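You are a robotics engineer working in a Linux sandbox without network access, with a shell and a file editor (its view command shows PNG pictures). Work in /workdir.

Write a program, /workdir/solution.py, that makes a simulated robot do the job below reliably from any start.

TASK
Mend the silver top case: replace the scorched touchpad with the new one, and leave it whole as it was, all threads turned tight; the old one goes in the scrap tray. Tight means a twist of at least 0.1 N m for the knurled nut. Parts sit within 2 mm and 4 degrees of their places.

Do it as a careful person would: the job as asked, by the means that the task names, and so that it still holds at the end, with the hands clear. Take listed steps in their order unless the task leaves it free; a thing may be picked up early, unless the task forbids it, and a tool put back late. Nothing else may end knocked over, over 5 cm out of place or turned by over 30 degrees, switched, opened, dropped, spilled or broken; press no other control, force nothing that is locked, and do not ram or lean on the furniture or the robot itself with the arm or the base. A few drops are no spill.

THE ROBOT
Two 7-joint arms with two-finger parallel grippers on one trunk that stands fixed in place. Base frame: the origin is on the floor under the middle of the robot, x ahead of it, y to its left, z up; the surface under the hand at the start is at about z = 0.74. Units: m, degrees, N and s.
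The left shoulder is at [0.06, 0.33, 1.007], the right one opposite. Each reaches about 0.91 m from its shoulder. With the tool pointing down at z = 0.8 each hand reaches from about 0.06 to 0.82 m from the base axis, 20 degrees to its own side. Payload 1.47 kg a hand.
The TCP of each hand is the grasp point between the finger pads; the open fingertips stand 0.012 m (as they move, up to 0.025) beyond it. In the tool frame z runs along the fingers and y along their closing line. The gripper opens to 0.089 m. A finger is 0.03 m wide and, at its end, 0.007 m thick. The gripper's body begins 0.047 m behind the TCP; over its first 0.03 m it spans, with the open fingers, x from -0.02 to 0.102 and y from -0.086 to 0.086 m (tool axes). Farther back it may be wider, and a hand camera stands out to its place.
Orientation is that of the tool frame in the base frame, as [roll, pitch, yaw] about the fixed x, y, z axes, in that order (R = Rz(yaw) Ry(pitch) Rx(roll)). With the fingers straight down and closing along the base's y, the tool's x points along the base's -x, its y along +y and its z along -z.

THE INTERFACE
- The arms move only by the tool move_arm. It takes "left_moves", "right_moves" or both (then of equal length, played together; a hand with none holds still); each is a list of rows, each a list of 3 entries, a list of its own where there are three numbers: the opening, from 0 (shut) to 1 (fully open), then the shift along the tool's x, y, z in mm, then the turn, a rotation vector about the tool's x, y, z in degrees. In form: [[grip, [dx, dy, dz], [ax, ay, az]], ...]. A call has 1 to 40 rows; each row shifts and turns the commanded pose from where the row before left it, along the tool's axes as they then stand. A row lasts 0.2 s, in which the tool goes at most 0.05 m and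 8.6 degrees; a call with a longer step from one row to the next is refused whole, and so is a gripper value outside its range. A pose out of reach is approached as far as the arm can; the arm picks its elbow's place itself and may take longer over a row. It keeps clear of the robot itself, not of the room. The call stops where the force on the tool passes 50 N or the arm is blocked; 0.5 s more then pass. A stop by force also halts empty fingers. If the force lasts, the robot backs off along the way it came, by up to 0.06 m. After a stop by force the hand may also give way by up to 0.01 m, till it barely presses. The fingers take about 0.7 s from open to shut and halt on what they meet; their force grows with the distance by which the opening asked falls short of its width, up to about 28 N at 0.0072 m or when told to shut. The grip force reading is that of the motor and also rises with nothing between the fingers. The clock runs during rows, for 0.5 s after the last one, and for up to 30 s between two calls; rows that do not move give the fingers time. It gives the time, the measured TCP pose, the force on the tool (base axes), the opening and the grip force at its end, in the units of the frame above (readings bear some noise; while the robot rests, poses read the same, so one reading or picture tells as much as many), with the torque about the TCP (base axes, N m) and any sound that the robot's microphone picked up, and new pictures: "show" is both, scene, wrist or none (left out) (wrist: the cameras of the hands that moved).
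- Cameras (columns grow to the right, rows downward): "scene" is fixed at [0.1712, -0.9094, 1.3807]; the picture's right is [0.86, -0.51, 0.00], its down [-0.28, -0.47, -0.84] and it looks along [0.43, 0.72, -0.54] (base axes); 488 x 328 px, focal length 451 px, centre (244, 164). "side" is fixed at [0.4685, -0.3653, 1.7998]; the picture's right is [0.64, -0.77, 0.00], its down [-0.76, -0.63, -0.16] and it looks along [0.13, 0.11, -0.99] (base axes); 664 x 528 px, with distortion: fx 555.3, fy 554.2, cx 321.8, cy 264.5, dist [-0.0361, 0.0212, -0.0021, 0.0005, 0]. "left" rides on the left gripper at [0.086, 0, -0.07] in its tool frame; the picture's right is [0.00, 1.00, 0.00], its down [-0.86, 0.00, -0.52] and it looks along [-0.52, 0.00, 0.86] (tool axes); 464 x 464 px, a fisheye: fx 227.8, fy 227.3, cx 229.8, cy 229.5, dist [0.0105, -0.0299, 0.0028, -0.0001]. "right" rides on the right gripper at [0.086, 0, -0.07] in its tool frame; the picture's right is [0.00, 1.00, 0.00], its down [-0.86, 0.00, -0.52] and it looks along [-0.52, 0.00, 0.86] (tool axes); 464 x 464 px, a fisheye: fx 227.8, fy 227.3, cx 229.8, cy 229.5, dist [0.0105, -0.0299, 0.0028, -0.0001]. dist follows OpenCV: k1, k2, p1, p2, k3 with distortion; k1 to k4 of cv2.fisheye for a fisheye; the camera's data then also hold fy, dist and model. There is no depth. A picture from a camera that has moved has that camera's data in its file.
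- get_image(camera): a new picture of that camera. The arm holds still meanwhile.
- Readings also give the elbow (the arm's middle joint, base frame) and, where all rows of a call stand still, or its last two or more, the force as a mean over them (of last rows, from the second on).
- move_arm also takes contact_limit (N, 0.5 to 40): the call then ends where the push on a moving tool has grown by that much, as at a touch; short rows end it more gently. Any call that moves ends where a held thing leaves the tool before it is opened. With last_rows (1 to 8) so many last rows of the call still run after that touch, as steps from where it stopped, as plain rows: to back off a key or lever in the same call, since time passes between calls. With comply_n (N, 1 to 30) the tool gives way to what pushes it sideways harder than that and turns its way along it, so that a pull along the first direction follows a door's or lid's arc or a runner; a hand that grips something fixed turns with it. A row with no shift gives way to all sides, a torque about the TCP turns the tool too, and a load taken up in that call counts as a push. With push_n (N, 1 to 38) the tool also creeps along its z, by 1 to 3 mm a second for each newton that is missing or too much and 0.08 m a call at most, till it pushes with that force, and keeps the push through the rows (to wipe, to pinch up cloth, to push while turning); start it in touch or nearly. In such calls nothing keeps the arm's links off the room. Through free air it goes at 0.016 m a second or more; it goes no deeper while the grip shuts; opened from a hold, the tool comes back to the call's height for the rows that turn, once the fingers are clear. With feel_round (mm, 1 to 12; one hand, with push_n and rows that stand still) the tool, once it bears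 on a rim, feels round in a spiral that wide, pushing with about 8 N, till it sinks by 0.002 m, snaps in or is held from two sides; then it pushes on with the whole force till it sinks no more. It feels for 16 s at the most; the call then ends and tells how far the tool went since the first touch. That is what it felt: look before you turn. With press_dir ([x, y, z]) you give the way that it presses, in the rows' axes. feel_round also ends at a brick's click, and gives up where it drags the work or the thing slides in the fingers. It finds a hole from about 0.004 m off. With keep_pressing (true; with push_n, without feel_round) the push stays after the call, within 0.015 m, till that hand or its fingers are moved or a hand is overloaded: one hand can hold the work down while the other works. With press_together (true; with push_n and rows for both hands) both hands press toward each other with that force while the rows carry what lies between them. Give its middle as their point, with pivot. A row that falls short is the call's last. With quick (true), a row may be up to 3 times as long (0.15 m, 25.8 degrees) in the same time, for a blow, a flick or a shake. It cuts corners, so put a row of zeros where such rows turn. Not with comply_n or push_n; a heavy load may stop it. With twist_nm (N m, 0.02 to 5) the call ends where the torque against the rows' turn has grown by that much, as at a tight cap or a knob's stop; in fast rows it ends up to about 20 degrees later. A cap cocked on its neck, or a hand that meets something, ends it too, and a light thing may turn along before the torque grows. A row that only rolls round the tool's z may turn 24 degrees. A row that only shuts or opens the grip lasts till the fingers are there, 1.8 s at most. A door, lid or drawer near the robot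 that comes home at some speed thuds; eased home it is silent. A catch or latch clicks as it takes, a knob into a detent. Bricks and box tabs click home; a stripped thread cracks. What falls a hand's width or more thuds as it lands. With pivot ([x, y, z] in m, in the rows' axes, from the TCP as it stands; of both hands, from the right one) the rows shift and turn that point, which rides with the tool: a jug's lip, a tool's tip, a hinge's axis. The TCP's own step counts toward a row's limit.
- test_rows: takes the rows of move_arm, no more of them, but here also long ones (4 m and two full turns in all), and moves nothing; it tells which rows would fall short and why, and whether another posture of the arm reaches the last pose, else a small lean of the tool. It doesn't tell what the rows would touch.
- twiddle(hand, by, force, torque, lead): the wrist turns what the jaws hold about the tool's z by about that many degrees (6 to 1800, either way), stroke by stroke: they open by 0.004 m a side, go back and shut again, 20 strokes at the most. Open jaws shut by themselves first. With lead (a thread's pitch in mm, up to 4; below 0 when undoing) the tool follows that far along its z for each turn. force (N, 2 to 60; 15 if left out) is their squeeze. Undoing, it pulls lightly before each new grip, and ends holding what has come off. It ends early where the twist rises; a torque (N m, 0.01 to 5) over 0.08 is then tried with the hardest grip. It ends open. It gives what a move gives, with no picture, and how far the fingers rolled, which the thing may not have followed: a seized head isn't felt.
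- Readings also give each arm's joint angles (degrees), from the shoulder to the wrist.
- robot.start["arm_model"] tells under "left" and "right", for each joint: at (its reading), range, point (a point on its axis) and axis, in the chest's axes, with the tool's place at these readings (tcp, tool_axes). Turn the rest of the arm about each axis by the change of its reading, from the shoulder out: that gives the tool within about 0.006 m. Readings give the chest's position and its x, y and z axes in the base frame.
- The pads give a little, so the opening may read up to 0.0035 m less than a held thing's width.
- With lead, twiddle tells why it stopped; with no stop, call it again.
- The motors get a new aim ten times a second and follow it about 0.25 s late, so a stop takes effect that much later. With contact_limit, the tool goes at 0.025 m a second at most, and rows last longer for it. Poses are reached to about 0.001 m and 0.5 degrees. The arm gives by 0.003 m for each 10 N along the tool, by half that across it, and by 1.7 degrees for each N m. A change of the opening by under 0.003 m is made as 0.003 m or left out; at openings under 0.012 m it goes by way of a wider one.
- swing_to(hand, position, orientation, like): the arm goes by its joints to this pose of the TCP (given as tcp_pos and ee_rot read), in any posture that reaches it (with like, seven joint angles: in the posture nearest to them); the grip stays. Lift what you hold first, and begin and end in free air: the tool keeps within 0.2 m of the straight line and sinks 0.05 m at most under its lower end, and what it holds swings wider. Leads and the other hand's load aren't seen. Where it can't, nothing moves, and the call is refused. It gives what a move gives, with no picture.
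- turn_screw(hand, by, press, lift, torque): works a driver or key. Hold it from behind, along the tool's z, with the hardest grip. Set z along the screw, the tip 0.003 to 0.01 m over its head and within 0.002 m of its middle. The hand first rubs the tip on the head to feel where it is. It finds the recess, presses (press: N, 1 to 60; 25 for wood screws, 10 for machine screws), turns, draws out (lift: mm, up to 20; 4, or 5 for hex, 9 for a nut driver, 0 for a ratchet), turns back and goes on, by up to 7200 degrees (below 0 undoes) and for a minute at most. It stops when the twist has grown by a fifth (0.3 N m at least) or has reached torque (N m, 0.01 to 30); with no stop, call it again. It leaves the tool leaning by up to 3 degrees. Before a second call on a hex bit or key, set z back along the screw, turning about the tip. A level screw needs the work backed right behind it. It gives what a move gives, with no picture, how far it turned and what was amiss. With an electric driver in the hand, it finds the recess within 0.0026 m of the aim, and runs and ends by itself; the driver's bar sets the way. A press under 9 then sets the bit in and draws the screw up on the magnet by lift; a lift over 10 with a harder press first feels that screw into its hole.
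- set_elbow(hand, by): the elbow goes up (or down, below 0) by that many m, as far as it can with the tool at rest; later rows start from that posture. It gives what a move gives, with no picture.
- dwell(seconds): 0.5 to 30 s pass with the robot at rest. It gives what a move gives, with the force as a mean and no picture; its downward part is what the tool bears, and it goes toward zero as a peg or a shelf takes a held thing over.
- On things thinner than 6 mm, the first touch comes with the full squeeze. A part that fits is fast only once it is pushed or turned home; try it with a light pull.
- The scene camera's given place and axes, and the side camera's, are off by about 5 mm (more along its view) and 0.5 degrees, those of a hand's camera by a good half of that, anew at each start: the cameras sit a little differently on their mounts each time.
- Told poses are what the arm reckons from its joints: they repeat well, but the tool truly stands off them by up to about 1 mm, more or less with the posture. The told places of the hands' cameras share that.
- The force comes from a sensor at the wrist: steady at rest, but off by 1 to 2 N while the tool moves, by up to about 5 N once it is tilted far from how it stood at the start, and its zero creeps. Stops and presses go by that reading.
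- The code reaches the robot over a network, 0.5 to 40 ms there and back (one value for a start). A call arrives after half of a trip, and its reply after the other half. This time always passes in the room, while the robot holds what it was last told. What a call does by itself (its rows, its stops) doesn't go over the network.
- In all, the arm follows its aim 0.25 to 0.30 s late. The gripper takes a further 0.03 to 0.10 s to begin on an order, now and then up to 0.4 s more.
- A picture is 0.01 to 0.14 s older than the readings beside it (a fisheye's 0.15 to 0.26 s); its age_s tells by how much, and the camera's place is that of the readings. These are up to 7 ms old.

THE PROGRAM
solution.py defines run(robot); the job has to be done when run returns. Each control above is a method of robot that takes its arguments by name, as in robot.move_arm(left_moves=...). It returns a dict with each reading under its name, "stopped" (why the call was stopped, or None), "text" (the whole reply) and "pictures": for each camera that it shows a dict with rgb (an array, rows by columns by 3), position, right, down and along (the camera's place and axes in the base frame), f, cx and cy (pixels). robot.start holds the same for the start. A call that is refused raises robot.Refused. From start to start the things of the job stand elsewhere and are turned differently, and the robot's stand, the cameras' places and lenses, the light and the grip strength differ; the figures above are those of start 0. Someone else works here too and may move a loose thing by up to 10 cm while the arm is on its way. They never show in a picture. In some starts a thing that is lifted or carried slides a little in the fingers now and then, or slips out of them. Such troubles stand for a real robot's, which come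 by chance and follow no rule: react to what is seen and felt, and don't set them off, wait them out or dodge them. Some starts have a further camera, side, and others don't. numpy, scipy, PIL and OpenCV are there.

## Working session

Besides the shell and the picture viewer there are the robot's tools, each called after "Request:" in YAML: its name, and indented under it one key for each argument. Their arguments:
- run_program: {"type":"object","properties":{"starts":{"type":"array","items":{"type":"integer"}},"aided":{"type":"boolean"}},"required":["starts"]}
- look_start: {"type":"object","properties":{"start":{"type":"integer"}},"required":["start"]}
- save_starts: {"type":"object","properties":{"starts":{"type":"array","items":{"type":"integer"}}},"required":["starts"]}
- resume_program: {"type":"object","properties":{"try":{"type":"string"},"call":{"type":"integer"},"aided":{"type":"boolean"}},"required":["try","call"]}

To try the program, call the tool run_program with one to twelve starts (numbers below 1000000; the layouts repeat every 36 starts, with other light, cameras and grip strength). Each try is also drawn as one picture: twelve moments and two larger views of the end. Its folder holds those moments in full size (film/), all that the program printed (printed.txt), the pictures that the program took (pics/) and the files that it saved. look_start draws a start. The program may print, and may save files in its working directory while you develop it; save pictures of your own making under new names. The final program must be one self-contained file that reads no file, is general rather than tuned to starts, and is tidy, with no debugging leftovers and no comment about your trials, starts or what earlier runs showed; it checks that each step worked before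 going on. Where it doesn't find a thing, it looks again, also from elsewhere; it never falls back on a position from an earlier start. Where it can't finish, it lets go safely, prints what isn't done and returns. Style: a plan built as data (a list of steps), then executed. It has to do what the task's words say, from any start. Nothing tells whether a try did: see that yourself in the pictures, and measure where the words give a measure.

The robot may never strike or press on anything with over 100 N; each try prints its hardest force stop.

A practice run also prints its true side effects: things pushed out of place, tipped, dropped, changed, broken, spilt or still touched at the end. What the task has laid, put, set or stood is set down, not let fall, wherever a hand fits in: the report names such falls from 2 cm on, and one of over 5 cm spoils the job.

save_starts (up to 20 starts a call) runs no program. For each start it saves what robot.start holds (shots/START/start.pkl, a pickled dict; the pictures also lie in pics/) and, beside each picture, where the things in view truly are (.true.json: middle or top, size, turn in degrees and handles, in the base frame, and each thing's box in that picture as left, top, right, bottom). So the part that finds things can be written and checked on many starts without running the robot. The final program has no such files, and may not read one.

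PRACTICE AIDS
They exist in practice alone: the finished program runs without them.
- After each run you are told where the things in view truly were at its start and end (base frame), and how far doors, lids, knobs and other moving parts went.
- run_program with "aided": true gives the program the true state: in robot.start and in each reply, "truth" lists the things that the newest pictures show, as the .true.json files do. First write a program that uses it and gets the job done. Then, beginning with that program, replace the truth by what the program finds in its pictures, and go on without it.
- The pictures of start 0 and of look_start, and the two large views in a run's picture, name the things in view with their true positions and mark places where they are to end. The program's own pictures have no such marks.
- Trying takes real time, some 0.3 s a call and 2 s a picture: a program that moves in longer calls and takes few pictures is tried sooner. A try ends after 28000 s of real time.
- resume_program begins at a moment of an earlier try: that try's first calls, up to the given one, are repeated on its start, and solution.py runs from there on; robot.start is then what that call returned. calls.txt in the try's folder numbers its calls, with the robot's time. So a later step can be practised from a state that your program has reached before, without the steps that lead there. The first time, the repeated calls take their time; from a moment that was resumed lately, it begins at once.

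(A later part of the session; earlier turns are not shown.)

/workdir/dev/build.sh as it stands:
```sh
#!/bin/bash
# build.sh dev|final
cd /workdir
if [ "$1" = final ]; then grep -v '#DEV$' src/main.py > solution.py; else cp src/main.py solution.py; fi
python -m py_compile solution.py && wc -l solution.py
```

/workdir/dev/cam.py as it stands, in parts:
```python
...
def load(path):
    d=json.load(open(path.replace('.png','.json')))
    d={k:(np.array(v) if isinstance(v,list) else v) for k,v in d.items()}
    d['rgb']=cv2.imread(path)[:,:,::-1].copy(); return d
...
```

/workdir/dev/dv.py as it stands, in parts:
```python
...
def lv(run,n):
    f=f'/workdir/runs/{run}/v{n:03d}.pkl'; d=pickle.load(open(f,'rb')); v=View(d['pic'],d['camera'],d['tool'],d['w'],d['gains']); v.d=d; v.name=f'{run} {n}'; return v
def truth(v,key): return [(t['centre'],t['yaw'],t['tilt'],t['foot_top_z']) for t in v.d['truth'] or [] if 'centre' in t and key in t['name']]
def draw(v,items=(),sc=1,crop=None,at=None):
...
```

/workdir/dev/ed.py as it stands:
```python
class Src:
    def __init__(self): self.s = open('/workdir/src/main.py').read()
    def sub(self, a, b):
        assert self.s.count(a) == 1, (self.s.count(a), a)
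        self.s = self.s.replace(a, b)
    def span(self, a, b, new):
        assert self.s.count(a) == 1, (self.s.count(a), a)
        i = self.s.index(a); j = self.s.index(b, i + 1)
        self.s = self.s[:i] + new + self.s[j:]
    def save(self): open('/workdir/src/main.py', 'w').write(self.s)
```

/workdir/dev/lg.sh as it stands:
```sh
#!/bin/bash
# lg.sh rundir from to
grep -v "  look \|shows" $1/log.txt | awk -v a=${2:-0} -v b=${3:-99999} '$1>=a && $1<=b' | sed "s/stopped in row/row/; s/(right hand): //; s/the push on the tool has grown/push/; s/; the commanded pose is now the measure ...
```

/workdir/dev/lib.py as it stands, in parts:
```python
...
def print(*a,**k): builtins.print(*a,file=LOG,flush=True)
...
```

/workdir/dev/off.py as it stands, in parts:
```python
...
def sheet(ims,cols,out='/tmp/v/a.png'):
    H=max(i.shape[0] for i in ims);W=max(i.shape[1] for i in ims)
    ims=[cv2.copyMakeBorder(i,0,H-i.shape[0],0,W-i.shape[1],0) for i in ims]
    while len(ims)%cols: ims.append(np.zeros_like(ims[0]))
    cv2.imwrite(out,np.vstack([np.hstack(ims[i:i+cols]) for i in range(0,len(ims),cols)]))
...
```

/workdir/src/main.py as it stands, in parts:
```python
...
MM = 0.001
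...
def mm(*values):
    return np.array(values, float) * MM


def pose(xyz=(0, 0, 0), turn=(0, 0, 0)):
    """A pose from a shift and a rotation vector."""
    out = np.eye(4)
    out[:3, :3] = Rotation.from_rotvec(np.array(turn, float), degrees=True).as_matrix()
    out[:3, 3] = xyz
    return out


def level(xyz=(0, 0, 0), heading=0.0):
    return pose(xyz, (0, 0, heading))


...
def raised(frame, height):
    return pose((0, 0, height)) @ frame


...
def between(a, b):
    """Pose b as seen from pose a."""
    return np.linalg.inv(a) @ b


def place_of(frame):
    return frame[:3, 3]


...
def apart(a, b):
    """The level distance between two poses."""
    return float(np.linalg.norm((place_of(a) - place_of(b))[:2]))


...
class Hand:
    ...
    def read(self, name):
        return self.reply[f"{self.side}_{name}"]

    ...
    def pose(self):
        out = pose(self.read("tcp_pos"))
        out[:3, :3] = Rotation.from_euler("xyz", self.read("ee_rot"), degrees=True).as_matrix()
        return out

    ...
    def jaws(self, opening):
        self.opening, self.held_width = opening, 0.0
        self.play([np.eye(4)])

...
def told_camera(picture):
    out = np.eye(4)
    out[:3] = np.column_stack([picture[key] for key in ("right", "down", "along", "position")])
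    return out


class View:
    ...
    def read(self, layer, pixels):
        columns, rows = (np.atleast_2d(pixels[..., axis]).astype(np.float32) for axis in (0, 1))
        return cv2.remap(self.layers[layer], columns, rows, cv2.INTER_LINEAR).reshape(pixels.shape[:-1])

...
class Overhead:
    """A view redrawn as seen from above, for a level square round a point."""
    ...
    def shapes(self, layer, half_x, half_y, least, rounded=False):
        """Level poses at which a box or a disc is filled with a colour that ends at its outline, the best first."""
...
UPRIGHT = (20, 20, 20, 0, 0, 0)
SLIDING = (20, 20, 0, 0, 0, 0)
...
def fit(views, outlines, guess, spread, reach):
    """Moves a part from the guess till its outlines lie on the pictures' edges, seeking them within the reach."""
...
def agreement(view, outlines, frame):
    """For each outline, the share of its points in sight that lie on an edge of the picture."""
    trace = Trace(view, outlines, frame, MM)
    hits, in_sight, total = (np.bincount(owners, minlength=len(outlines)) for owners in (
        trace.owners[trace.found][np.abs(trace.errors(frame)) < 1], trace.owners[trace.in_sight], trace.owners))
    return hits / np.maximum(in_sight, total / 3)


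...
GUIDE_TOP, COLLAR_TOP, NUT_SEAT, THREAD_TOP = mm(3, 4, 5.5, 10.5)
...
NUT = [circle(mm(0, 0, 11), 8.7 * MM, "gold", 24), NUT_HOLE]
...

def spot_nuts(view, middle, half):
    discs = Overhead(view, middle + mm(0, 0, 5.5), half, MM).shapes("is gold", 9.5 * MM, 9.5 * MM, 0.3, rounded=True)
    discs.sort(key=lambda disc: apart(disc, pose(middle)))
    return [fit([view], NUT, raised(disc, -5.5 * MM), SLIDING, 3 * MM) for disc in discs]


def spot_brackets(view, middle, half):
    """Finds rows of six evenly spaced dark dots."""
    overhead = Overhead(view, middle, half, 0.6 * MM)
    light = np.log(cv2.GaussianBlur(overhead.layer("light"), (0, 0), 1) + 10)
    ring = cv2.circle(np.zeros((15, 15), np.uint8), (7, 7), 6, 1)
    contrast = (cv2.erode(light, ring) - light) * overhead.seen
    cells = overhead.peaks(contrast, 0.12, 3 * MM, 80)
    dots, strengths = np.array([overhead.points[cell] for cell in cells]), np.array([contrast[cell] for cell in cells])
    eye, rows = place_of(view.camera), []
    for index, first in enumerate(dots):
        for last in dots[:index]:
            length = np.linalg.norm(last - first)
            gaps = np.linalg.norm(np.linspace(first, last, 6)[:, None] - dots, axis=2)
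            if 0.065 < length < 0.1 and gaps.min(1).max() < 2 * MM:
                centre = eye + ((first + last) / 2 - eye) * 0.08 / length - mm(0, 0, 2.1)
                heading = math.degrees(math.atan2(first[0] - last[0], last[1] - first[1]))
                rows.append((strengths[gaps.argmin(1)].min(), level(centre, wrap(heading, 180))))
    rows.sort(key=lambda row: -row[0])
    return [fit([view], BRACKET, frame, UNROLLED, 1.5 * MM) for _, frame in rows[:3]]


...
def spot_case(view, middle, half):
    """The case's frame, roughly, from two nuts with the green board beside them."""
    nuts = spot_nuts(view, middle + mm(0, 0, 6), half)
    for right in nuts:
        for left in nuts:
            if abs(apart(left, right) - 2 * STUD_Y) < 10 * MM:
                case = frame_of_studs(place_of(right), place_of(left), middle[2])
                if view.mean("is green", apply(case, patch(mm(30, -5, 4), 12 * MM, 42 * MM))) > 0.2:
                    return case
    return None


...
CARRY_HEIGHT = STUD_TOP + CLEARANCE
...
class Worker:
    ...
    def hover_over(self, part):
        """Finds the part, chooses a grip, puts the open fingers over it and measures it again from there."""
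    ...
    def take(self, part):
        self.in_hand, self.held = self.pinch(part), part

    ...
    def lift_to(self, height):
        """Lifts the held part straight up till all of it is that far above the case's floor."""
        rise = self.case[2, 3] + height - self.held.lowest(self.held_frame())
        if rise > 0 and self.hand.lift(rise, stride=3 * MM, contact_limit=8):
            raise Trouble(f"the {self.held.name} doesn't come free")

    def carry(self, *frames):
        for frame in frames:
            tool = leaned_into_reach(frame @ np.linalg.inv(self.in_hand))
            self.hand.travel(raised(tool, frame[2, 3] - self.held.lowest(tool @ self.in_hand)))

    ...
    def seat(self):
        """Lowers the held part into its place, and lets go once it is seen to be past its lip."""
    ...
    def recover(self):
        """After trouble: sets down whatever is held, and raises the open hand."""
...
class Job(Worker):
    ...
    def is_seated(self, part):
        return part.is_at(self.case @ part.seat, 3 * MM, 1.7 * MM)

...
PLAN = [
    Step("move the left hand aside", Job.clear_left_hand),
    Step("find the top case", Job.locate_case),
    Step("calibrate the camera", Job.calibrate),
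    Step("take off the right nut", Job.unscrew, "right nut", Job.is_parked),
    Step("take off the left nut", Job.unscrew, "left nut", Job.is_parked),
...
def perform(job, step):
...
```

```bash
cd /workdir && ls runs/014_start12 | head -30 | tr '\n' ' '; cat > /tmp/a.py <<'E'
import sys; sys.path.insert(0,'/workdir/dev')
from dv import *
for run in ['015_start4','015_start2']:
    n=len(glob.glob(f'/workdir/runs/{run}/v*.pkl'))
    for i in range(8,n):
        v=lv(run,i)
        if 'nut' not in v.d['step'] or v.d['in_hand'] is not None: continue
        w=lv(run,i+1)
        if not (v.tool[2,3]-v.d['table']>0.095 and w.tool[2,3]<v.tool[2,3]-0.01): continue
        ts=truth(v,'nut'); t=min(ts,key=lambda t:np.linalg.norm(np.array(t[0][:2])-w.tool[:2,3])); c=np.array(t[0])-(0,0,0.0055)
        out=[]
        for dz in (-10,-5,0,5,10):
            f=spot_nuts(v,c+(0,0,dz*MM),0.05)
            if not f: out.append('none'); continue
            f=f[0]; a=agreement(v,NUT,f)
            g=fit([v],NUT,f,UPRIGHT,1.5*MM); b=agreement(v,NUT,g)
            h=fit([v,w],NUT,f,UPRIGHT,3*MM); h2=fit([v,w],NUT,g,UPRIGHT,3*MM)
            out.append('%d: a%.1f/%.1f z%.1f b%.1f two %.1f %.1f'%(dz,a[0],a[1],(g[2,3]-c[2])/MM,b[0],(h[2,3]-c[2])/MM,(h2[2,3]-c[2])/MM))
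        print(run[-1],i,' | '.join(out))
E
python /tmp/a.py
```

```text
calls.txt film film.png log.txt pics printed.txt solution.py v01_over.pkl v02_over.pkl v03_cal.pkl v04_cal.pkl v05_cal.pkl v06_cal.pkl v07_new.pkl v08_new.pkl v09_new.pkl v10_nut.pkl v11_heldnut.pkl v12_heldnut.pkl v13_nut.pkl v14_nut.pkl v15_heldnut.pkl v16_heldnut.pkl v17_nut.pkl v18_br.pkl v19_heldbr.pkl v20_heldbr.pkl v21_heldbr.pkl v22_br.pkl v23_old.pkl 4 59 -10: a1.0/1.0 z-0.9 b1.0 two -11.0 -0.7 | -5: a1.0/1.0 z-1.0 b1.0 two -0.8 -0.7 | 0: a1.0/1.0 z-0.9 b1.0 two -0.7 -0.7 | 5: a1.0/1.0 z-0.9 b1.0 two -0.8 -0.7 | 10: a0.8/1.0 z-1.0 b1.0 two -0.7 -0.7
4 69 -10: a1.0/1.0 z-0.5 b1.0 two -0.5 -0.1 | -5: a1.0/1.0 z-0.5 b1.0 two -0.1 -0.1 | 0: a1.0/1.0 z-0.6 b1.0 two -0.1 -0.1 | 5: a1.0/1.0 z-0.5 b1.0 two -0.1 -0.2 | 10: a0.7/1.0 z-0.6 b1.0 two -0.1 -0.1
2 75 -10: a1.0/1.0 z-0.4 b1.0 two -0.3 0.4 | -5: a1.0/1.0 z-0.4 b1.0 two 0.4 0.4 | 0: a1.0/1.0 z-0.5 b1.0 two 0.4 0.4 | 5: a1.0/1.0 z-0.5 b1.0 two 0.4 0.4 | 10: a0.9/1.0 z-0.5 b1.0 two 0.4 0.4
```

```bash
cd /workdir && sed -i 's/>0.095 and/>0.07 and/' /tmp/a.py && python /tmp/a.py | cut -c1-250
```

```text
4 8 -10: a1.0/1.0 z-2.0 b1.0 two -10.3 -0.6 | -5: a1.0/1.0 z-2.0 b1.0 two -0.6 -0.6 | 0: a1.0/1.0 z-1.8 b1.0 two -0.6 -0.6 | 5: a1.0/1.0 z-1.9 b1.0 two -0.7 -0.6 | 10: a0.6/1.0 z-1.9 b1.0 two -0.6 -0.7
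4 10 -10: a1.0/1.0 z1.7 b1.0 two -8.9 0.2 | -5: a1.0/1.0 z1.6 b1.0 two 0.1 0.1 | 0: a1.0/1.0 z1.5 b1.0 two 0.1 0.1 | 5: a1.0/1.0 z1.6 b1.0 two 0.1 0.2 | 10: a1.0/1.0 z1.4 b1.0 two 0.1 0.2
4 12 -10: a1.0/1.0 z-1.1 b1.0 two -0.5 -0.5 | -5: a1.0/1.0 z-1.1 b1.0 two -0.6 -0.5 | 0: a1.0/1.0 z-1.1 b1.0 two -0.6 -0.5 | 5: a1.0/1.0 z-1.0 b1.0 two -0.6 -0.5 | 10: a0.7/1.0 z-1.2 b1.0 two -0.5 -0.5
4 14 -10: a0.7/1.0 z3.1 b1.0 two 0.1 0.1 | -5: a1.0/1.0 z3.2 b1.0 two 0.1 0.2 | 0: a1.0/1.0 z3.1 b1.0 two 0.1 0.1 | 5: a1.0/1.0 z3.2 b1.0 two 0.1 0.1 | 10: a1.0/1.0 z3.2 b1.0 two 0.1 0.1
4 54 -10: a1.0/1.0 z1.4 b1.0 two -9.5 -0.2 | -5: a1.0/1.0 z1.5 b1.0 two -0.2 -0.1 | 0: a1.0/1.0 z1.7 b1.0 two -0.1 -0.2 | 5: a1.0/1.0 z1.5 b1.0 two -0.1 -0.1 | 10: a1.0/1.0 z1.5 b1.0 two -0.2 -0.1
4 59 -10: a1.0/1.0 z-0.9 b1.0 two -11.0 -0.7 | -5: a1.0/1.0 z-1.0 b1.0 two -0.8 -0.7 | 0: a1.0/1.0 z-0.9 b1.0 two -0.7 -0.7 | 5: a1.0/1.0 z-0.9 b1.0 two -0.8 -0.7 | 10: a0.8/1.0 z-1.0 b1.0 two -0.7 -0.7
4 61 -10: a1.0/1.0 z-1.3 b1.0 two -10.3 -0.6 | -5: a1.0/1.0 z-1.4 b1.0 two -0.5 -0.6 | 0: a1.0/1.0 z-1.3 b1.0 two -0.5 -0.6 | 5: a1.0/1.0 z-1.4 b1.0 two -0.5 -0.5 | 10: a0.8/1.0 z-1.3 b1.0 two -0.5 -0.5
4 63 -10: a1.0/1.0 z1.8 b1.0 two 0.6 0.6 | -5: a1.0/1.0 z1.8 b1.0 two 0.6 0.6 | 0: a1.0/1.0 z1.7 b1.0 two 0.6 0.6 | 5: a1.0/1.0 z1.7 b1.0 two 0.6 0.6 | 10: a1.0/1.0 z1.7 b1.0 two 0.6 0.6
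4 69 -10: a1.0/1.0 z-0.5 b1.0 two -0.5 -0.1 | -5: a1.0/1.0 z-0.5 b1.0 two -0.1 -0.1 | 0: a1.0/1.0 z-0.6 b1.0 two -0.1 -0.1 | 5: a1.0/1.0 z-0.5 b1.0 two -0.1 -0.2 | 10: a0.7/1.0 z-0.6 b1.0 two -0.1 -0.1
4 71 -10: a1.0/1.0 z-0.5 b1.0 two -0.2 -0.1 | -5: a1.0/1.0 z-0.5 b1.0 two -0.1 -0.1 | 0: a1.0/1.0 z-0.6 b1.0 two -0.1 -0.1 | 5: a1.0/1.0 z-0.5 b1.0 two -0.0 -0.1 | 10: a0.7/1.0 z-0.4 b1.0 two -0.1 -0.1
4 73 -10: a1.0/1.0 z0.1 b1.0 two -2.2 0.5 | -5: a1.0/1.0 z0.1 b1.0 two 0.5 0.5 | 0: a1.0/1.0 z-0.1 b1.0 two 0.5 0.5 | 5: a1.0/1.0 z0.1 b1.0 two 0.5 0.5 | 10: a0.9/1.0 z0.2 b1.0 two 0.5 0.5
4 75 -10: a1.0/1.0 z-0.6 b1.0 two -0.4 -0.3 | -5: a1.0/1.0 z-0.5 b1.0 two -0.3 -0.3 | 0: a1.0/1.0 z-0.5 b1.0 two -0.3 -0.3 | 5: a1.0/1.0 z-0.5 b1.0 two -0.2 -0.3 | 10: a0.8/1.0 z-0.6 b1.0 two -0.2 -0.3
2 8 -10: a1.0/1.0 z-2.5 b1.0 two -11.3 -0.4 | -5: a1.0/1.0 z-2.6 b1.0 two -0.4 -0.4 | 0: a1.0/1.0 z-2.4 b1.0 two -0.4 -0.4 | 5: a1.0/1.0 z-2.5 b1.0 two -0.4 -0.4 | 10: a0.8/1.0 z-2.5 b1.0 two -0.4 -0.4
2 10 -10: a1.0/1.0 z0.2 b1.0 two -8.6 0.7 | -5: a1.0/1.0 z0.3 b1.0 two 0.7 0.7 | 0: a1.0/1.0 z0.3 b1.0 two 0.7 0.7 | 5: a1.0/1.0 z0.3 b1.0 two 0.7 0.7 | 10: a1.0/1.0 z0.3 b1.0 two 0.7 0.7
2 12 -10: a1.0/1.0 z-1.6 b1.0 two -2.6 0.2 | -5: a1.0/1.0 z-1.5 b1.0 two 0.2 0.2 | 0: a1.0/1.0 z-1.4 b1.0 two 0.2 0.2 | 5: a1.0/1.0 z-1.5 b1.0 two 0.2 0.1 | 10: a0.9/1.0 z-1.5 b1.0 two 0.2 0.2
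2 14 -10: a1.0/1.0 z1.9 b1.0 two 0.6 1.1 | -5: a1.0/1.0 z1.8 b1.0 two 1.1 1.1 | 0: a1.0/1.0 z1.8 b1.0 two 1.1 1.1 | 5: a1.0/1.0 z1.9 b1.0 two 1.1 1.1 | 10: a1.0/1.0 z1.8 b1.0 two 1.1 1.1
2 62 -10: a1.0/1.0 z0.5 b1.0 two -10.1 0.5 | -5: a1.0/1.0 z0.5 b1.0 two 0.4 0.5 | 0: a1.0/1.0 z0.5 b1.0 two 0.5 0.5 | 5: a1.0/1.0 z0.7 b1.0 two 0.4 0.5 | 10: a1.0/1.0 z0.6 b1.0 two 0.5 0.4
2 65 -10: a1.0/1.0 z-1.5 b1.0 two -10.2 0.5 | -5: a1.0/1.0 z-1.5 b1.0 two 0.4 0.4 | 0: a1.0/1.0 z-1.4 b1.0 two 0.4 0.4 | 5: a1.0/1.0 z-1.5 b1.0 two 0.5 0.4 | 10: a0.8/1.0 z-1.5 b1.0 two 0.4 0.4
2 67 -10: a1.0/1.0 z-1.9 b1.0 two -9.9 0.2 | -5: a1.0/1.0 z-1.9 b1.0 two 0.1 0.1 | 0: a1.0/1.0 z-2.1 b1.0 two 0.1 0.1 | 5: a1.0/1.0 z-2.0 b1.0 two 0.1 0.2 | 10: a0.6/1.0 z-2.0 b1.0 two 0.2 0.1
2 69 -10: a1.0/1.0 z1.0 b1.0 two 0.7 0.9 | -5: a1.0/1.0 z1.0 b1.0 two 0.9 1.0 | 0: a1.0/1.0 z1.1 b1.0 two 0.9 0.9 | 5: a1.0/1.0 z1.0 b1.0 two 0.9 1.0 | 10: a1.0/1.0 z1.0 b1.0 two 0.9 0.9
2 75 -10: a1.0/1.0 z-0.4 b1.0 two -0.3 0.4 | -5: a1.0/1.0 z-0.4 b1.0 two 0.4 0.4 | 0: a1.0/1.0 z-0.5 b1.0 two 0.4 0.4 | 5: a1.0/1.0 z-0.5 b1.0 two 0.4 0.4 | 10: a0.9/1.0 z-0.5 b1.0 two 0.4 0.4
2 77 -10: a1.0/1.0 z-0.8 b1.0 two -10.3 0.5 | -5: a1.0/1.0 z-0.9 b1.0 two 0.6 0.6 | 0: a1.0/1.0 z-0.8 b1.0 two 0.6 0.6 | 5: a1.0/1.0 z-0.8 b1.0 two 0.6 0.6 | 10: a0.9/1.0 z-0.8 b1.0 two 0.6 0.6
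```

```bash
cd /workdir && cat > /tmp/edit.py <<'EOF'
import sys; sys.path.insert(0,'/workdir/dev')
from ed import Src
S=Src(); sub=S.sub
S.span('def spot_nuts(view, middle, half):','def spot_brackets','''def spot_nuts(view, middle, half, spread=UPRIGHT):
    discs = Overhead(view, middle + mm(0, 0, 5.5), half, MM).shapes("is gold", 9.5 * MM, 9.5 * MM, 0.3, rounded=True)
    discs.sort(key=lambda disc: apart(disc, pose(middle)))
    nuts = [fit([view], NUT, raised(disc, -5.5 * MM), SLIDING, 3 * MM) for disc in discs]
    return [fit([view], NUT, nut, spread, 1.5 * MM) for nut in nuts]


''')
sub('nuts = spot_nuts(view, middle + mm(0, 0, 6), half)','nuts = spot_nuts(view, middle + (0, 0, NUT_SEAT), half, SLIDING)')
S.save()
EOF
python /tmp/edit.py && dev/build.sh dev && cat > dev/sc_lib.py <<'E'
import pickle
def restore(job, run, n):
    d = pickle.load(open(f'/workdir/runs/{run}/v{n:03d}.pkl','rb'))
    job.case, job.table, job.gains = d['case'], d['table'], d['gains']
    job.correction = between(told_camera(d['pic']), d['camera'])
    job.mounts = [between(d['tool'], told_camera(d['pic']))]*10
def restore_state(job, f):
    d = pickle.load(open(f,'rb'))
    for k, fr in d.pop('frames').items(): job.parts[k].frame = fr
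    job.__dict__.update(d)
def step(name): return next(s for s in PLAN if s.name == name)
def tr(job, key):
    r = job.robot.get_image(camera='right')
    return [(t['name'], (np.array(t['centre']) - place_of(job.case)).round(3).tolist(), t['yaw'], t['tilt'], t['foot_top_z']) for t in r.get('truth') or [] if 'centre' in t and key in t['name']]
def drop(job, part, x, y, h, key):
    job.hover_over(part); job.take(part); job.lift_to(max(h*MM, CARRY_HEIGHT))
    job.carry(job.case @ pose(mm(x, y, h)))
    job.hand.jaws(part.width + 8*MM)
    job.recover()
    D.log('DROPPED', part.name, x, y, h, tr(job, key))
E
cat > dev/scenario.py <<'E'
exec(open('/workdir/dev/sc_lib.py').read())
def scenario(g, job):
    restore(job, '015_start4', 30)
    P = job.parts
    for k in ('right nut','left nut','bracket'): P[k].frame = job.case @ P[k].rest
    P['scorched touchpad'].frame = level((0.724,0.036,0.744))
    perform(job, step('fit the new touchpad'))
    pad = P['new touchpad']
    for i in range(2):
        job.take(pad); job.lift_to(10*MM); job.seat(); job.hover_over(pad); D.log('seated', job.is_seated(pad))
    perform(job, step('fit the bracket'))
    nut = P['right nut']
    for d in (4, 8, 12, 15, 18):
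        try:
            drop(job, nut, 0, -70-d, 15.5, 'nut')
        except Trouble as t:
            D.log('TROUBLE in drop', t); job.recover()
        g['ATTEMPTS'] = 4
        ok = perform(job, step('take off the right nut'))
        D.log('RESULT', ok, tr(job, 'nut'))
        if not ok: break
    return True
E
```

```text
1087 solution.py
```

Request:
resume_program:
  try: "015_start4"
  call: 229
  aided: true

```text
start 4: the program ran to its end; ended at 541 s after 215 calls; force stops 0; side effects: none; picture: runs/017_start4/film.png
truly, at the start (base frame, m): new touchpad middle [0.491, -0.52, 0.746], turned -108.0 degrees; touchpad bracket middle [0.604, -0.3, 0.756], turned -90.0 degrees; knurled nut middle [0.604, -0.23, 0.758], turned -90.0 degrees; knurled nut middle [0.604, -0.37, 0.758], turned -90.0 degrees; scorched touchpad middle [0.62, -0.3, 0.753], turned -90.0 degrees; scrap tray top [0.74, 0.01, 0.744], turned -90.0 degrees; scrap tray middle [0.74, 0.01, 0.752], turned -90.0 degrees; silver top case middle [0.69, -0.3, 0.752], turned -90.0 degrees; pink foam rest middle [0.615, -0.575, 0.745], turned -90.0 degrees
truly, at the end (base frame, m): new touchpad middle [0.62, -0.299, 0.753], turned -90.0 degrees; touchpad bracket middle [0.605, -0.3, 0.756], turned -90.0 degrees; knurled nut middle [0.604, -0.185, 0.752], turned 137.0 degrees; knurled nut middle [0.606, -0.376, 0.762], turned 159.0 degrees; scorched touchpad middle [0.725, 0.036, 0.75], turned -90.0 degrees; scrap tray top [0.74, 0.01, 0.744], turned -90.0 degrees; silver top case middle [0.69, -0.3, 0.752], turned -90.0 degrees; pink foam rest middle [0.615, -0.575, 0.745], turned -90.0 degrees; touchpad leaflet middle [0.952, -0.243, 0.873], turned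 -88.0 degrees; scrap tray middle [0.74, 0.01, 0.752], turned -90.0 degrees
take off the right nut: the right nut isn't where it just was
take off the right nut: the right nut isn't where it just was
take off the right nut: the right nut isn't where it just was
take off the right nut: the right nut isn't where it just was
```

```bash
cd /workdir; r=$(ls -d runs/* | tail -1); dev/lg.sh $r 0 9999 220 | grep -v "is_at\|collar"; tail -5 $r/printed.txt
```

```text
 314.9 STEP fit the new touchpad 0
 322.2 drift [-1.14 1.09 -0.67]
 326.9 FOUND new touchpad [491.53 -519.05 739.78 0.01 -0.13 -17.96] in case [-111.73 -219.52 -6.89 0.01 -0.13 -17.75] [([0.491, -0.52, 0.746], -108.0, 0)]
 329.1 drift [ 0.6 -1.46 0.73]
 334.1 case [603.50 -299.32 746.67 0.00 0.00 -0.04] 0.14011606464806023
 337.0 drift [ 0.41 2.14 -0.3 ]
 342.5 FOUND new touchpad [491.54 -519.24 739.65 -0.05 0.04 -17.96] in case [-111.80 -220.00 -7.02 -0.05 0.04 -17.92] [([0.491, -0.52, 0.746], -108.0, 0)]
 349.8 drift [-0.48 -2.34 -0.07]
 355.3 drift [1.1 1.34 0.03]
 357.1 held new touchpad in case [15.58 0.49 6.54 0.18 -0.19 -0.38] slid [-0.03 0.78 -0.53 0.02 -0.00 -0.20] [1.]
 359.1 held new touchpad in case [16.21 0.28 6.83 0.05 0.26 0.19] slid [0.06 0.06 0.07 0.09 -0.00 0.05] [1.]
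 361.5 mv 11 {cl 4} F [-0.1 -0.2 0.1] T [0.06, -0.03, -0.02] w 0.014 z 0.7776 j7 -80.0 row 9 the force on the tool changed by as much as was asked; the commanded pose now lies on the row's line, as far along as the tool 
 362.6 held new touchpad in case [15.65 0.34 -0.39 0.48 0.25 0.07] slid [-0.06 0.10 -0.18 0.39 -0.00 -0.12] [1.]
 363.6 STEP fit the new touchpad 1
 365.3 drift [-1.84 -0.3 -0.26]
 368.8 drift [ 0.63 -1.65 -0.25]
 372.2 FOUND new touchpad [619.46 -298.94 746.38 0.08 -0.41 0.03] in case [15.97 0.39 -0.29 0.08 -0.41 0.07] [([0.62, -0.299, 0.753], -90.0, 0)]
 379.0 held new touchpad in case [16.29 -0.96 6.38 -0.16 -0.45 -0.09] slid [-0.11 -1.79 -0.39 -0.29 0.00 -0.09] [1.]
 381.0 held new touchpad in case [15.72 0.40 6.85 -0.20 0.41 -0.05] slid [0.07 0.00 0.22 -0.19 0.00 0.06] [1.]
 383.1 held new touchpad in case [15.57 0.50 6.29 0.22 0.00 -0.12] slid [-0.05 -0.01 -0.14 0.20 0.00 -0.07] [1.]
 386.7 mv 11 {cl 4} F [0. 0. 0.2] T [-0.04, -0.04, 0.0] w 0.014 z 0.7779 j7 -79.7 row 11 the force on the tool changed by as much as was asked; the commanded pose now lies on the row's line, as far along as the tool g
 387.8 held new touchpad in case [16.66 -0.17 0.29 0.22 -0.11 -0.08] slid [0.01 0.10 -0.08 0.26 0.00 -0.00] [1.]
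 390.7 drift [-0.9 1.61 -0.6 ]
 393.6 drift [ 1.05 -1.15 0.47]
 396.1 FOUND new touchpad [620.25 -299.59 746.40 0.16 -0.50 -0.15] in case [16.75 -0.26 -0.28 0.16 -0.50 -0.11] [([0.62, -0.3, 0.753], -90.0, 0)]
 396.1 seated True
 402.9 held new touchpad in case [16.12 0.02 7.09 -0.47 -0.27 -0.04] slid [-0.03 -1.04 0.58 -0.52 0.00 0.12] [1.]
 406.0 mv 11 {cl 4} F [0.2 0. 0.5] T [0.0, -0.04, 0.02] w 0.014 z 0.7772 j7 -79.3 row 11 the force on the tool changed by as much as was asked; the commanded pose now lies on the row's line, as far along as the tool g
 407.0 held new touchpad in case [16.45 -0.06 0.23 -0.22 -0.28 -0.11] slid [-0.03 0.08 -0.14 0.23 0.00 -0.11] [1.]
 413.8 FOUND new touchpad [619.81 -299.37 746.44 -0.14 -0.13 -0.28] in case [16.31 -0.04 -0.23 -0.14 -0.13 -0.24] [([0.62, -0.299, 0.753], -90.0, 0)]
 413.8 seated True
 413.8 STEP fit the bracket 0
 420.6 FOUND bracket [693.42 -301.12 749.60 -0.26 0.00 -0.42] in case [89.92 -1.74 2.93 -0.26 0.00 -0.38] [([0.693, -0.301, 0.755], -90.0, 0)]
 426.3 case [604.47 -299.53 746.67 0.00 0.00 -0.02] 0.139917150214855
 428.4 drift [0.04 1.71 0.06]
 433.0 FOUND bracket [693.49 -300.89 750.30 0.49 -0.00 -0.45] in case [89.02 -1.33 3.62 0.49 -0.00 -0.43] [([0.693, -0.301, 0.755], -90.0, 0)]
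 440.7 held bracket in case [-0.05 0.01 14.49 -0.44 -0.04 0.06] slid [0.04 1.21 -0.64 -0.37 0.00 -0.02] [1. 1. 1. 1. 1. 1.]
 442.8 held bracket in case [-0.28 0.88 15.74 0.39 -0.24 0.05] slid [0.01 0.09 0.15 0.21 0.00 -0.02] [1. 1. 1. 1. 1. 1.]
 444.8 held bracket in case [0.28 0.13 15.83 0.06 0.28 -0.45] slid [0.02 -0.03 -0.04 -0.09 0.00 -0.03] [1. 1. 1. 1. 1. 1.]
 449.7 mv 16 {cl 4} F [-0.2 0. 0.4] T [-0.07, -0.05, 0.01] w 0.022 z 0.7796 j7 -82.7 row 16 the force on the tool changed by as much as was asked; the commanded pose now lies on the row's line, as far along as the tool g
 450.7 held bracket in case [0.64 -0.08 4.06 0.06 -0.18 -0.05] slid [0.04 -0.03 -0.05 -0.02 0.00 -0.03] [1. 1. 1. 1. 1. 1.]
 451.8 STEP fit the bracket 1
 457.2 FOUND bracket [604.91 -299.40 750.90 0.19 -0.00 -0.13] in case [0.44 0.12 4.22 0.19 -0.00 -0.11] [([0.605, -0.3, 0.756], -90.0, 0)]
 464.3 FOUND right nut [604.19 -413.96 746.51 -0.00 0.00 -0.00] in case [-0.23 -114.44 -0.16 -0.00 0.00 0.02] [([0.604, -0.185, 0.752], 137.0, 0), ([0.604, -0.414, 0.752], 157.0, 0)]
 474.2 DROPPED right nut 0 -74 15.5 [('knurled nut', [-0.0, 0.115, 0.005], 137.0, 0, [0.747, 0.758]), ('knurled nut', [0.002, -0.076, 0.015], 159.0, 37, [0.75, 0.774])]
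 474.2 STEP take off the right nut 0
 487.5 drift [-0.77 -0.6 -1.32]
 490.0 TROUBLE take off the right nut the right nut isn't where it just was
 490.9 STEP take off the right nut 1
 505.9 TROUBLE take off the right nut the right nut isn't where it just was
 506.8 STEP take off the right nut 2
 519.9 drift [0.28 1.91 0.99]
 522.5 TROUBLE take off the right nut the right nut isn't where it just was
 523.3 STEP take off the right nut 3
 525.1 drift [ 0.38 -0.09 1.69]
 539.9 TROUBLE take off the right nut the right nut isn't where it just was
 540.8 RESULT False [('knurled nut', [-0.0, 0.115, 0.005], 137.0, 0, [0.747, 0.758]), ('knurled nut', [0.002, -0.076, 0.015], 159.0, 37, [0.75, 0.774])]
take off the right nut: the right nut isn't where it just was
take off the right nut: the right nut isn't where it just was
take off the right nut: the right nut isn't where it just was
take off the right nut: the right nut isn't where it just was
```

```bash
cd /workdir && grep -B2 -n "left the tool" runs/0*/log.txt runs/0*/printed.txt | cut -c1-200 | head -120
```

```text
runs/011_start0/log.txt:1:!! 23.9 stopped in row 6 (right hand): the held thing left the tool; []
runs/011_start0/log.txt:2:!! 70.0 stopped in row 8 (right hand): the held thing left the tool; []
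runs/011_start0/log.txt:3:!! 188.5 stopped in row 15 (right hand): the held thing left the tool []
runs/011_start0/log.txt:4:!! 218.9 stopped in row 23 (right hand): the held thing left the tool []
runs/011_start0/log.txt:5:!! 234.1 stopped in row 16 (right hand): the held thing left the tool []
--
runs/011_start7/log.txt:1:!! 74.2 stopped in row 5 (right hand): the held thing left the tool; []
runs/011_start7/log.txt:2:!! 109.7 stopped in row 4 (right hand): the held thing left the tool; []
runs/011_start7/log.txt:3:!! 118.8 stopped in row 1 (right hand): the held thing left the tool; []
runs/011_start7/log.txt:4:!! 131.0 stopped in row 4 (right hand): the held thing left the tool; []
runs/011_start7/log.txt:5:!! 237.9 stopped in row 19 (right hand): the held thing left the tool []
--
runs/014_start2/log.txt-57-grip t 278.1 p [ 0.5032 -0.2789  0.7796] [-180.0, -0.1, 89.9] F [ 0.7 -0.5  0.5] T [0.06, -0.09, 0.01] w 0.022 gf 27.8 j7 -82.1 stop 
runs/014_start2/log.txt-58-      T touchpad bracket [0.502, -0.251, 0.769] -90.0 1 [0.764, 0.774]
runs/014_start2/log.txt:59:touch  t 283.8 p [ 0.5982 -0.2787  0.7927] [-180.0, -0.1, 89.9] F [-0.2 -0.3  0.2] T [0.04, -0.04, 0.0] w 0.0 gf 22.6 j7 -82.9 stop stopped in row 1 (right hand): the held t
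--
runs/014_start8/log.txt-42-      T knurled nut [0.604, -0.28, 0.769] -145.0 2 [0.763, 0.775]
runs/014_start8/log.txt-43-      T knurled nut [0.612, -0.465, 0.759] 79.0 2 [0.753, 0.764]
runs/014_start8/log.txt:44:!! 225.6 stopped in row 11 (right hand): the held thing left the tool []
--
runs/015_start2/log.txt-78- 255.9    FOUND scorched touchpad [521.04 -249.09 747.17 -0.08 -0.30 -0.28] in case [16.49 0.30 -0.20 -0.08 -0.30 -0.07] [([0.521, -0.25, 0.753], -90.0, 0)]
runs/015_start2/log.txt-79- 255.9    in tray [[-149.0, -361.0, 7.0], [-148.0, -261.0, 7.0], [-91.0, -362.0, 7.0], [-90.0, -262.0, 7.0]]
runs/015_start2/log.txt:80: 261.1         mv 6 {'contact_limit': 8} F [0.1 0.  0.2] T [0.0, 0.0, 0.0] w 0.0 z 0.7939 j7 -73.4 stopped in row 6 (right hand): the held thing left the tool; the commanded
--
runs/008_start0/printed.txt-9- t 500.5 p [ 0.6501 -0.5302  0.8188] rot [-179.7, 0.0, 76.1] F [ 0.  -0.1  0.4] T [-0.01, 0.0, 0.0] w 0.014 gf 27.3 j7 -116.7 stop 
runs/008_start0/printed.txt-10- t 503.2 p [ 0.5594 -0.3504  0.8291] rot [179.7, 0.1, -10.0] F [ 0.3 -0.1  0.2] T [0.01, 0.04, 0.01] w 0.014 gf 27.9 j7 -24.9 stop 
runs/008_start0/printed.txt:11:!! t 505.5 p [ 0.5378 -0.2673  0.8107] rot [179.9, -0.2, -76.4] F [0.4 0.1 0.9] T [-0.02, 0.06, 0.01] w 0.0 gf 22.8 j7 44.0 stop stopped in row 9 (right hand): the held 
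runs/008_start0/printed.txt:12:stops so far: 1, the hardest at 50 N   |stopped in row 9 (right hand): the held thing left the tool; the commanded pose is now the measured one
runs/008_start0/printed.txt:13: t 505.5 p [ 0.5378 -0.2673  0.8107] rot [179.9, -0.2, -76.4] F [0.4 0.1 0.9] T [-0.02, 0.06, 0.01] w 0.0 gf 22.8 j7 44.0 stop stopped in row 9 (right hand): the held th
--
runs/010_start0/printed.txt:1:!! t 16.0 p [ 0.5044 -0.3334  0.8156] rot [-180.0, 0.1, 48.6] F [0.2 0.1 0.3] T [-0.02, 0.02, 0.01] w 0.0 gf 23.1 j7 -35.6 stop stopped in row 7 (right hand): the held th
runs/010_start0/printed.txt:2:stopped in row 7 (right hand): the held thing left the tool; the commanded pose is now the measured one
runs/010_start0/printed.txt:3:!! t 29.9 p [ 0.3995 -0.2542  0.815 ] rot [179.7, 0.4, 52.3] F [ 0.  -0.5  0. ] T [0.05, -0.01, 0.01] w 0.0 gf 22.8 j7 -72.4 stop stopped in row 10 (right hand): the held
runs/010_start0/printed.txt:4:stopped in row 10 (right hand): the held thing left the tool; the commanded pose is now the measured one
runs/010_start0/printed.txt:5:!! t 39.9 p [ 0.3995 -0.2981  0.8164] rot [179.9, 0.1, 68.3] F [ 0.2 -0.1  0.4] T [0.03, 0.02, 0.01] w 0.0 gf 23.4 j7 -89.2 stop stopped in row 1 (right hand): the held t
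runs/010_start0/printed.txt:6:stopped in row 1 (right hand): the held thing left the tool; the commanded pose is now the measured one
runs/010_start0/printed.txt:7:!! t 51.6 p [ 0.3997 -0.3102  0.815 ] rot [-179.9, -0.1, 75.0] F [-0.1 -0.4  0.4] T [0.05, -0.01, 0.01] w 0.0 gf 22.7 j7 -95.2 stop stopped in row 7 (right hand): the hel
runs/010_start0/printed.txt:8:stopped in row 7 (right hand): the held thing left the tool; the commanded pose is now the measured one
runs/010_start0/printed.txt:9:!! t 67.9 p [ 0.3999 -0.1999  0.815 ] rot [-180.0, -0.1, 30.0] F [0.1 0.  0.4] T [0.0, 0.02, 0.01] w 0.0 gf 22.4 j7 -41.7 stop stopped in row 12 (right hand): the held th
runs/010_start0/printed.txt:10:stopped in row 12 (right hand): the held thing left the tool; the commanded pose is now the measured one
runs/010_start0/printed.txt:11:!! t 81.1 p [ 0.4007 -0.3892  0.8149] rot [179.9, -0.3, 106.5] F [0.  0.1 0.3] T [-0.01, 0.01, 0.0] w 0.0 gf 22.8 j7 -129.9 stop stopped in row 11 (right hand): the held
runs/010_start0/printed.txt:12:stopped in row 11 (right hand): the held thing left the tool; the commanded pose is now the measured one
--
runs/010_start7/printed.txt:1:!! t 25.2 p [ 0.3986 -0.421   0.8152] rot [-179.9, 0.3, 119.9] F [-0.4  0.  -0.2] T [0.0, -0.03, 0.0] w 0.0 gf 23.1 j7 170.0 stop stopped in row 4 (right hand): the held 
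runs/010_start7/printed.txt:2:stopped in row 4 (right hand): the held thing left the tool; the commanded pose is now the measured one
```

```bash
cd /workdir && grep -n "DROPPED" -A22 runs/017_start4/log.txt | cut -c1-160; cat > /tmp/a.py <<'E'
import sys; sys.path.insert(0,'/workdir/dev')
from dv import *
n=len(glob.glob('/workdir/runs/017_start4/v*.pkl')); print(n)
ims=[]
for i in range(n-19,n-11):
    v=lv('017_start4',i); ims.append(draw(v,sc=4,crop=110,at=(0.606,-0.376,0.762)))
sheet(ims,4)
E
python /tmp/a.py
```

```text
115: 474.2 DROPPED right nut 0 -74 15.5 [('knurled nut', [-0.0, 0.115, 0.005], 137.0, 0, [0.747, 0.758]), ('knurled nut', [0.002, -0.076, 0.015], 159.0, 37, [0.
116- 474.2 STEP take off the right nut 0
117- 476.2      look 37 j7 -95.8
118- 476.2       shows right nut [606.67 -374.07 761.79 -0.00 0.00 0.00] [1.   0.17]
119- 482.3      look 38 j7 87.0
120- 482.3       shows right nut [607.57 -378.10 749.22 0.00 -0.00 -0.00] [0.83 1.  ]
121- 487.5       drift [-0.77 -0.6  -1.32]
122- 490.0      look 39 j7 -88.2
123- 490.0       shows right nut [607.35 -377.89 749.25 -0.00 -0.00 -0.00] [0.58 0.  ]
124- 490.0       shows right nut [606.59 -366.64 763.93 -0.00 -0.00 -0.00] [1. 0.]
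125- 490.0 TROUBLE take off the right nut the right nut isn't where it just was
126- 490.9 STEP take off the right nut 1
127- 493.0      look 40 j7 -95.9
128- 493.0       shows right nut [606.45 -374.44 761.99 -0.00 0.00 0.00] [0.96 0.5 ]
129- 499.1      look 41 j7 86.8
130- 499.1       shows right nut [607.35 -377.83 750.82 0.00 -0.00 -0.00] [1.   0.92]
131- 505.9      look 42 j7 -87.9
132- 505.9       shows right nut [607.24 -377.58 749.92 -0.00 -0.00 -0.00] [0.62 0.  ]
133- 505.9       shows right nut [606.79 -366.50 764.17 -0.00 -0.00 -0.00] [1. 0.]
134- 505.9 TROUBLE take off the right nut the right nut isn't where it just was
135- 506.8 STEP take off the right nut 2
136- 508.8      look 43 j7 -95.6
137- 508.8       shows right nut [606.82 -374.45 761.09 -0.00 0.00 0.00] [1.   0.33]
48
```

View /tmp/v/a.png

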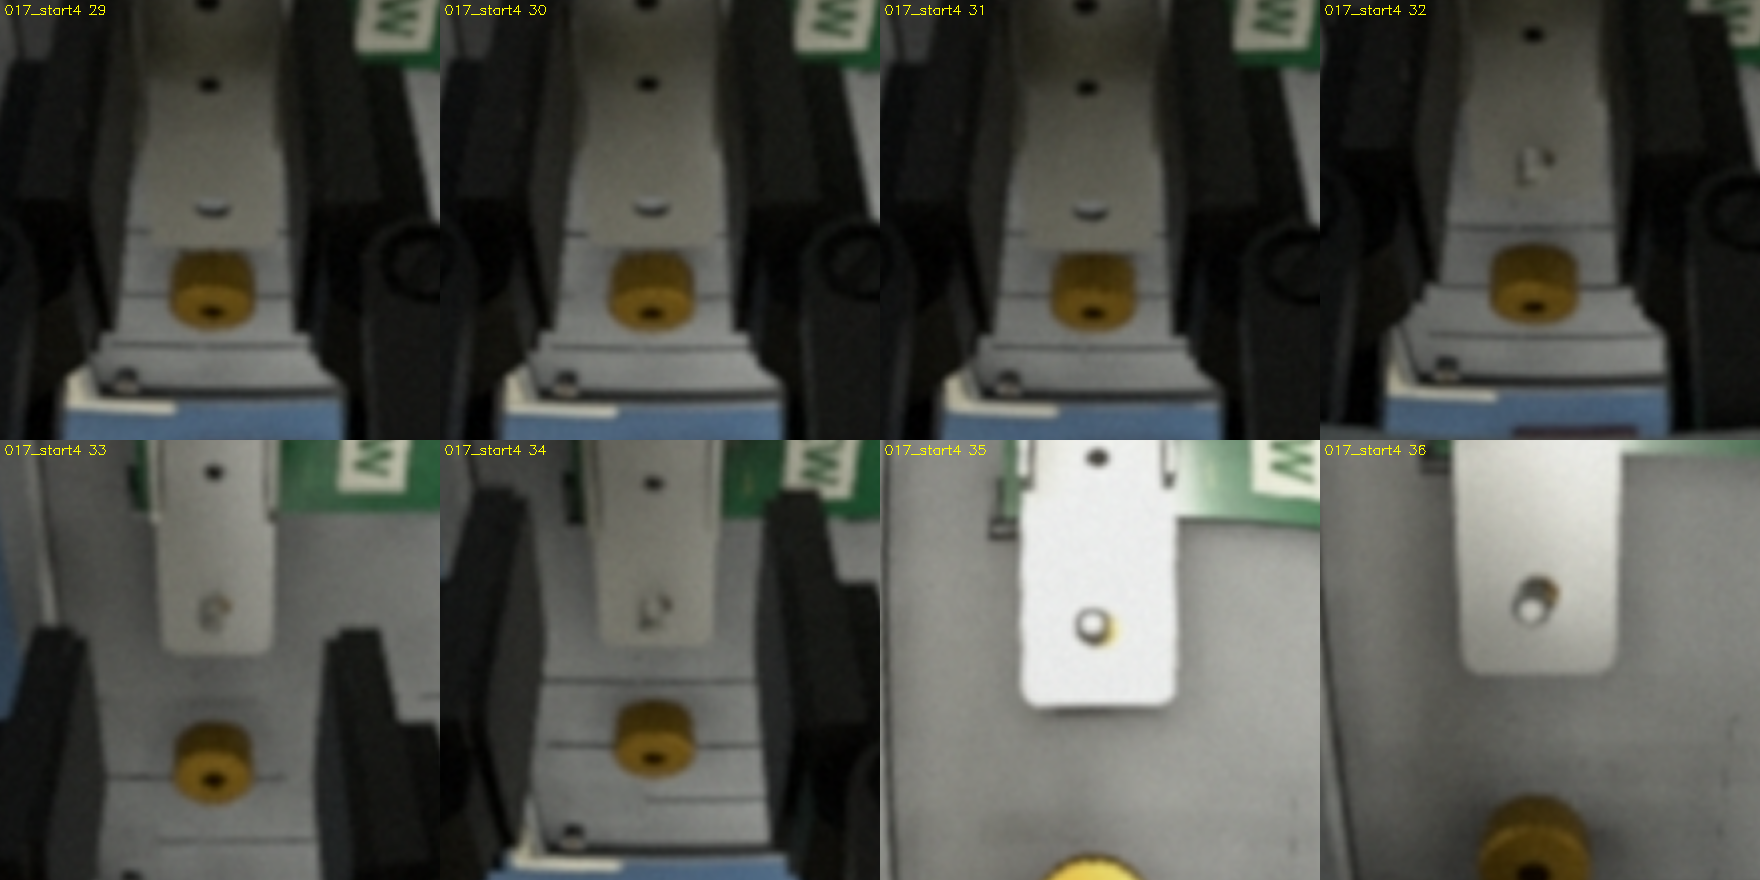

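```bash
cd /workdir && sed -i 's/range(n-19,n-11)/range(37,43)/; s/sheet(ims,4)/sheet(ims,3)/; s/sc=4,crop=110/sc=4,crop=90/' /tmp/a.py && python /tmp/a.py; sed -n 30,60p runs/014_start8/log.txt | cut -c1-170
```

```text
48
turned t 173.3 p [ 0.604  -0.2804  0.7828] [179.9, 0.3, 171.2] F [-0.5 -0.3  2.2] T [-0.02, 0.09, 0.0] w 0.0176 gf 27.6 j7 -139.5 stop 
shut t 179.1 p [ 0.604  -0.2804  0.783 ] [-179.9, -0.1, -128.7] F [0.5 0.  0.1] T [0.06, 0.1, -0.01] w 0.0176 gf 27.8 j7 130.9 stop 
turned t 182.3 p [ 0.6037 -0.2805  0.7839] [179.9, 0.4, 171.0] F [-0.1 -0.5  2.6] T [0.06, 0.08, -0.01] w 0.0176 gf 28.0 j7 -139.4 stop 
shut t 188.4 p [ 0.6038 -0.2799  0.7833] [-179.9, 0.1, -128.7] F [-1.1 -0.8  0.5] T [0.02, 0.02, -0.03] w 0.0176 gf 28.2 j7 130.6 stop 
turned t 191.5 p [ 0.6041 -0.28    0.784 ] [-179.9, 0.3, 171.6] F [-0.7 -0.1  1.4] T [0.05, 0.08, -0.03] w 0.0176 gf 27.8 j7 -139.9 stop 
shut t 197.5 p [ 0.6037 -0.2797  0.7848] [-179.7, -0.2, -129.0] F [0.1 0.5 0.3] T [0.07, -0.03, -0.02] w 0.0176 gf 28.2 j7 131.3 stop 
turned t 200.7 p [ 0.6038 -0.28    0.7852] [-180.0, 0.1, 171.6] F [-1.8  0.   2.6] T [-0.02, 0.08, -0.02] w 0.0176 gf 27.8 j7 -139.6 stop 
shut t 206.6 p [ 0.604  -0.28    0.7852] [-179.9, 0.0, -129.0] F [-0.1 -0.7  0.5] T [0.05, 0.02, -0.03] w 0.0176 gf 27.7 j7 131.6 stop 
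turned t 209.8 p [ 0.6044 -0.2795  0.7856] [-179.9, 0.1, 171.4] F [-1.2 -0.5  2.5] T [-0.01, 0.0, -0.02] w 0.0176 gf 29.0 j7 -139.5 stop 
shut t 215.8 p [ 0.6039 -0.2799  0.7856] [-179.8, 0.0, -128.8] F [ 0.1 -0.1  0. ] T [0.0, 0.0, -0.01] w 0.0176 gf 27.5 j7 131.6 stop 
turned t 218.9 p [ 0.6037 -0.2804  0.786 ] [-179.9, 0.3, 171.4] F [-1.1  0.1  2.3] T [0.07, 0.07, -0.01] w 0.0176 gf 28.1 j7 -139.7 stop 
pull t 220.9 p [ 0.6037 -0.28    0.7906] [-179.9, 0.2, 171.3] F [ 0.3 -0.4 -3.3] T [0.09, 0.1, -0.01] w 0.0176 gf 27.7 j7 -139.8 stop 
      T knurled nut [0.604, -0.28, 0.769] -145.0 2 [0.763, 0.775]
      T knurled nut [0.612, -0.465, 0.759] 79.0 2 [0.753, 0.764]
!! 225.6 stopped in row 11 (right hand): the held thing left the tool []
touch  t 230.3 p [ 0.6116 -0.2352  0.7717] [179.9, 0.3, 90.5] F [ 0.4 -0.1  0.5] T [0.03, 0.06, -0.01] w 0.0 gf 21.7 j7 -61.3 stop stopped in row 21 
      T knurled nut [0.604, -0.28, 0.762] 100.0 0 [0.757, 0.768]
      T knurled nut [0.613, -0.464, 0.752] 78.0 0 [0.747, 0.758]
      T silver top case [0.69, -0.35, 0.752] -90.0 0 [0.744, 0.759]
grip t 239.7 p [ 0.6038 -0.379   0.7794] [179.9, 0.2, 89.7] F [ 0.2 -0.1  0.3] T [0.03, 0.04, -0.02] w 0.0221 gf 27.6 j7 -77.2 stop 
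      T touchpad bracket [0.604, -0.35, 0.769] -90.0 0 [0.763, 0.774]
!! 243.6 stopped in row 2 (right hand): the force on the tool passed  []
!! 245.6 stopped in row 2 (right hand): the force on the tool passed  []
touch  t 246.6 p [ 0.6099 -0.3806  0.7803] [-170.3, -0.9, 90.0] F [-3.1 -0.1 -1.2] T [-0.05, 0.15, 0.0] w 0.0221 gf 28.0 j7 -80.7 stop stopped in row 3 (
      T touchpad bracket [0.606, -0.351, 0.758] -90.0 8 [0.75, 0.766]
      T touchpad bracket [0.605, -0.351, 0.756] -90.0 0 [0.751, 0.761]
grip t 258.5 p [ 0.6327 -0.3488  0.7863] [179.9, 0.5, 90.0] F [ 0.2 -0.3  0.2] T [0.06, 0.04, -0.01] w 0.0 gf 22.5 j7 -75.0 stop 
      T scorched touchpad [0.621, -0.35, 0.753] -90.0 0 [0.747, 0.759]
```

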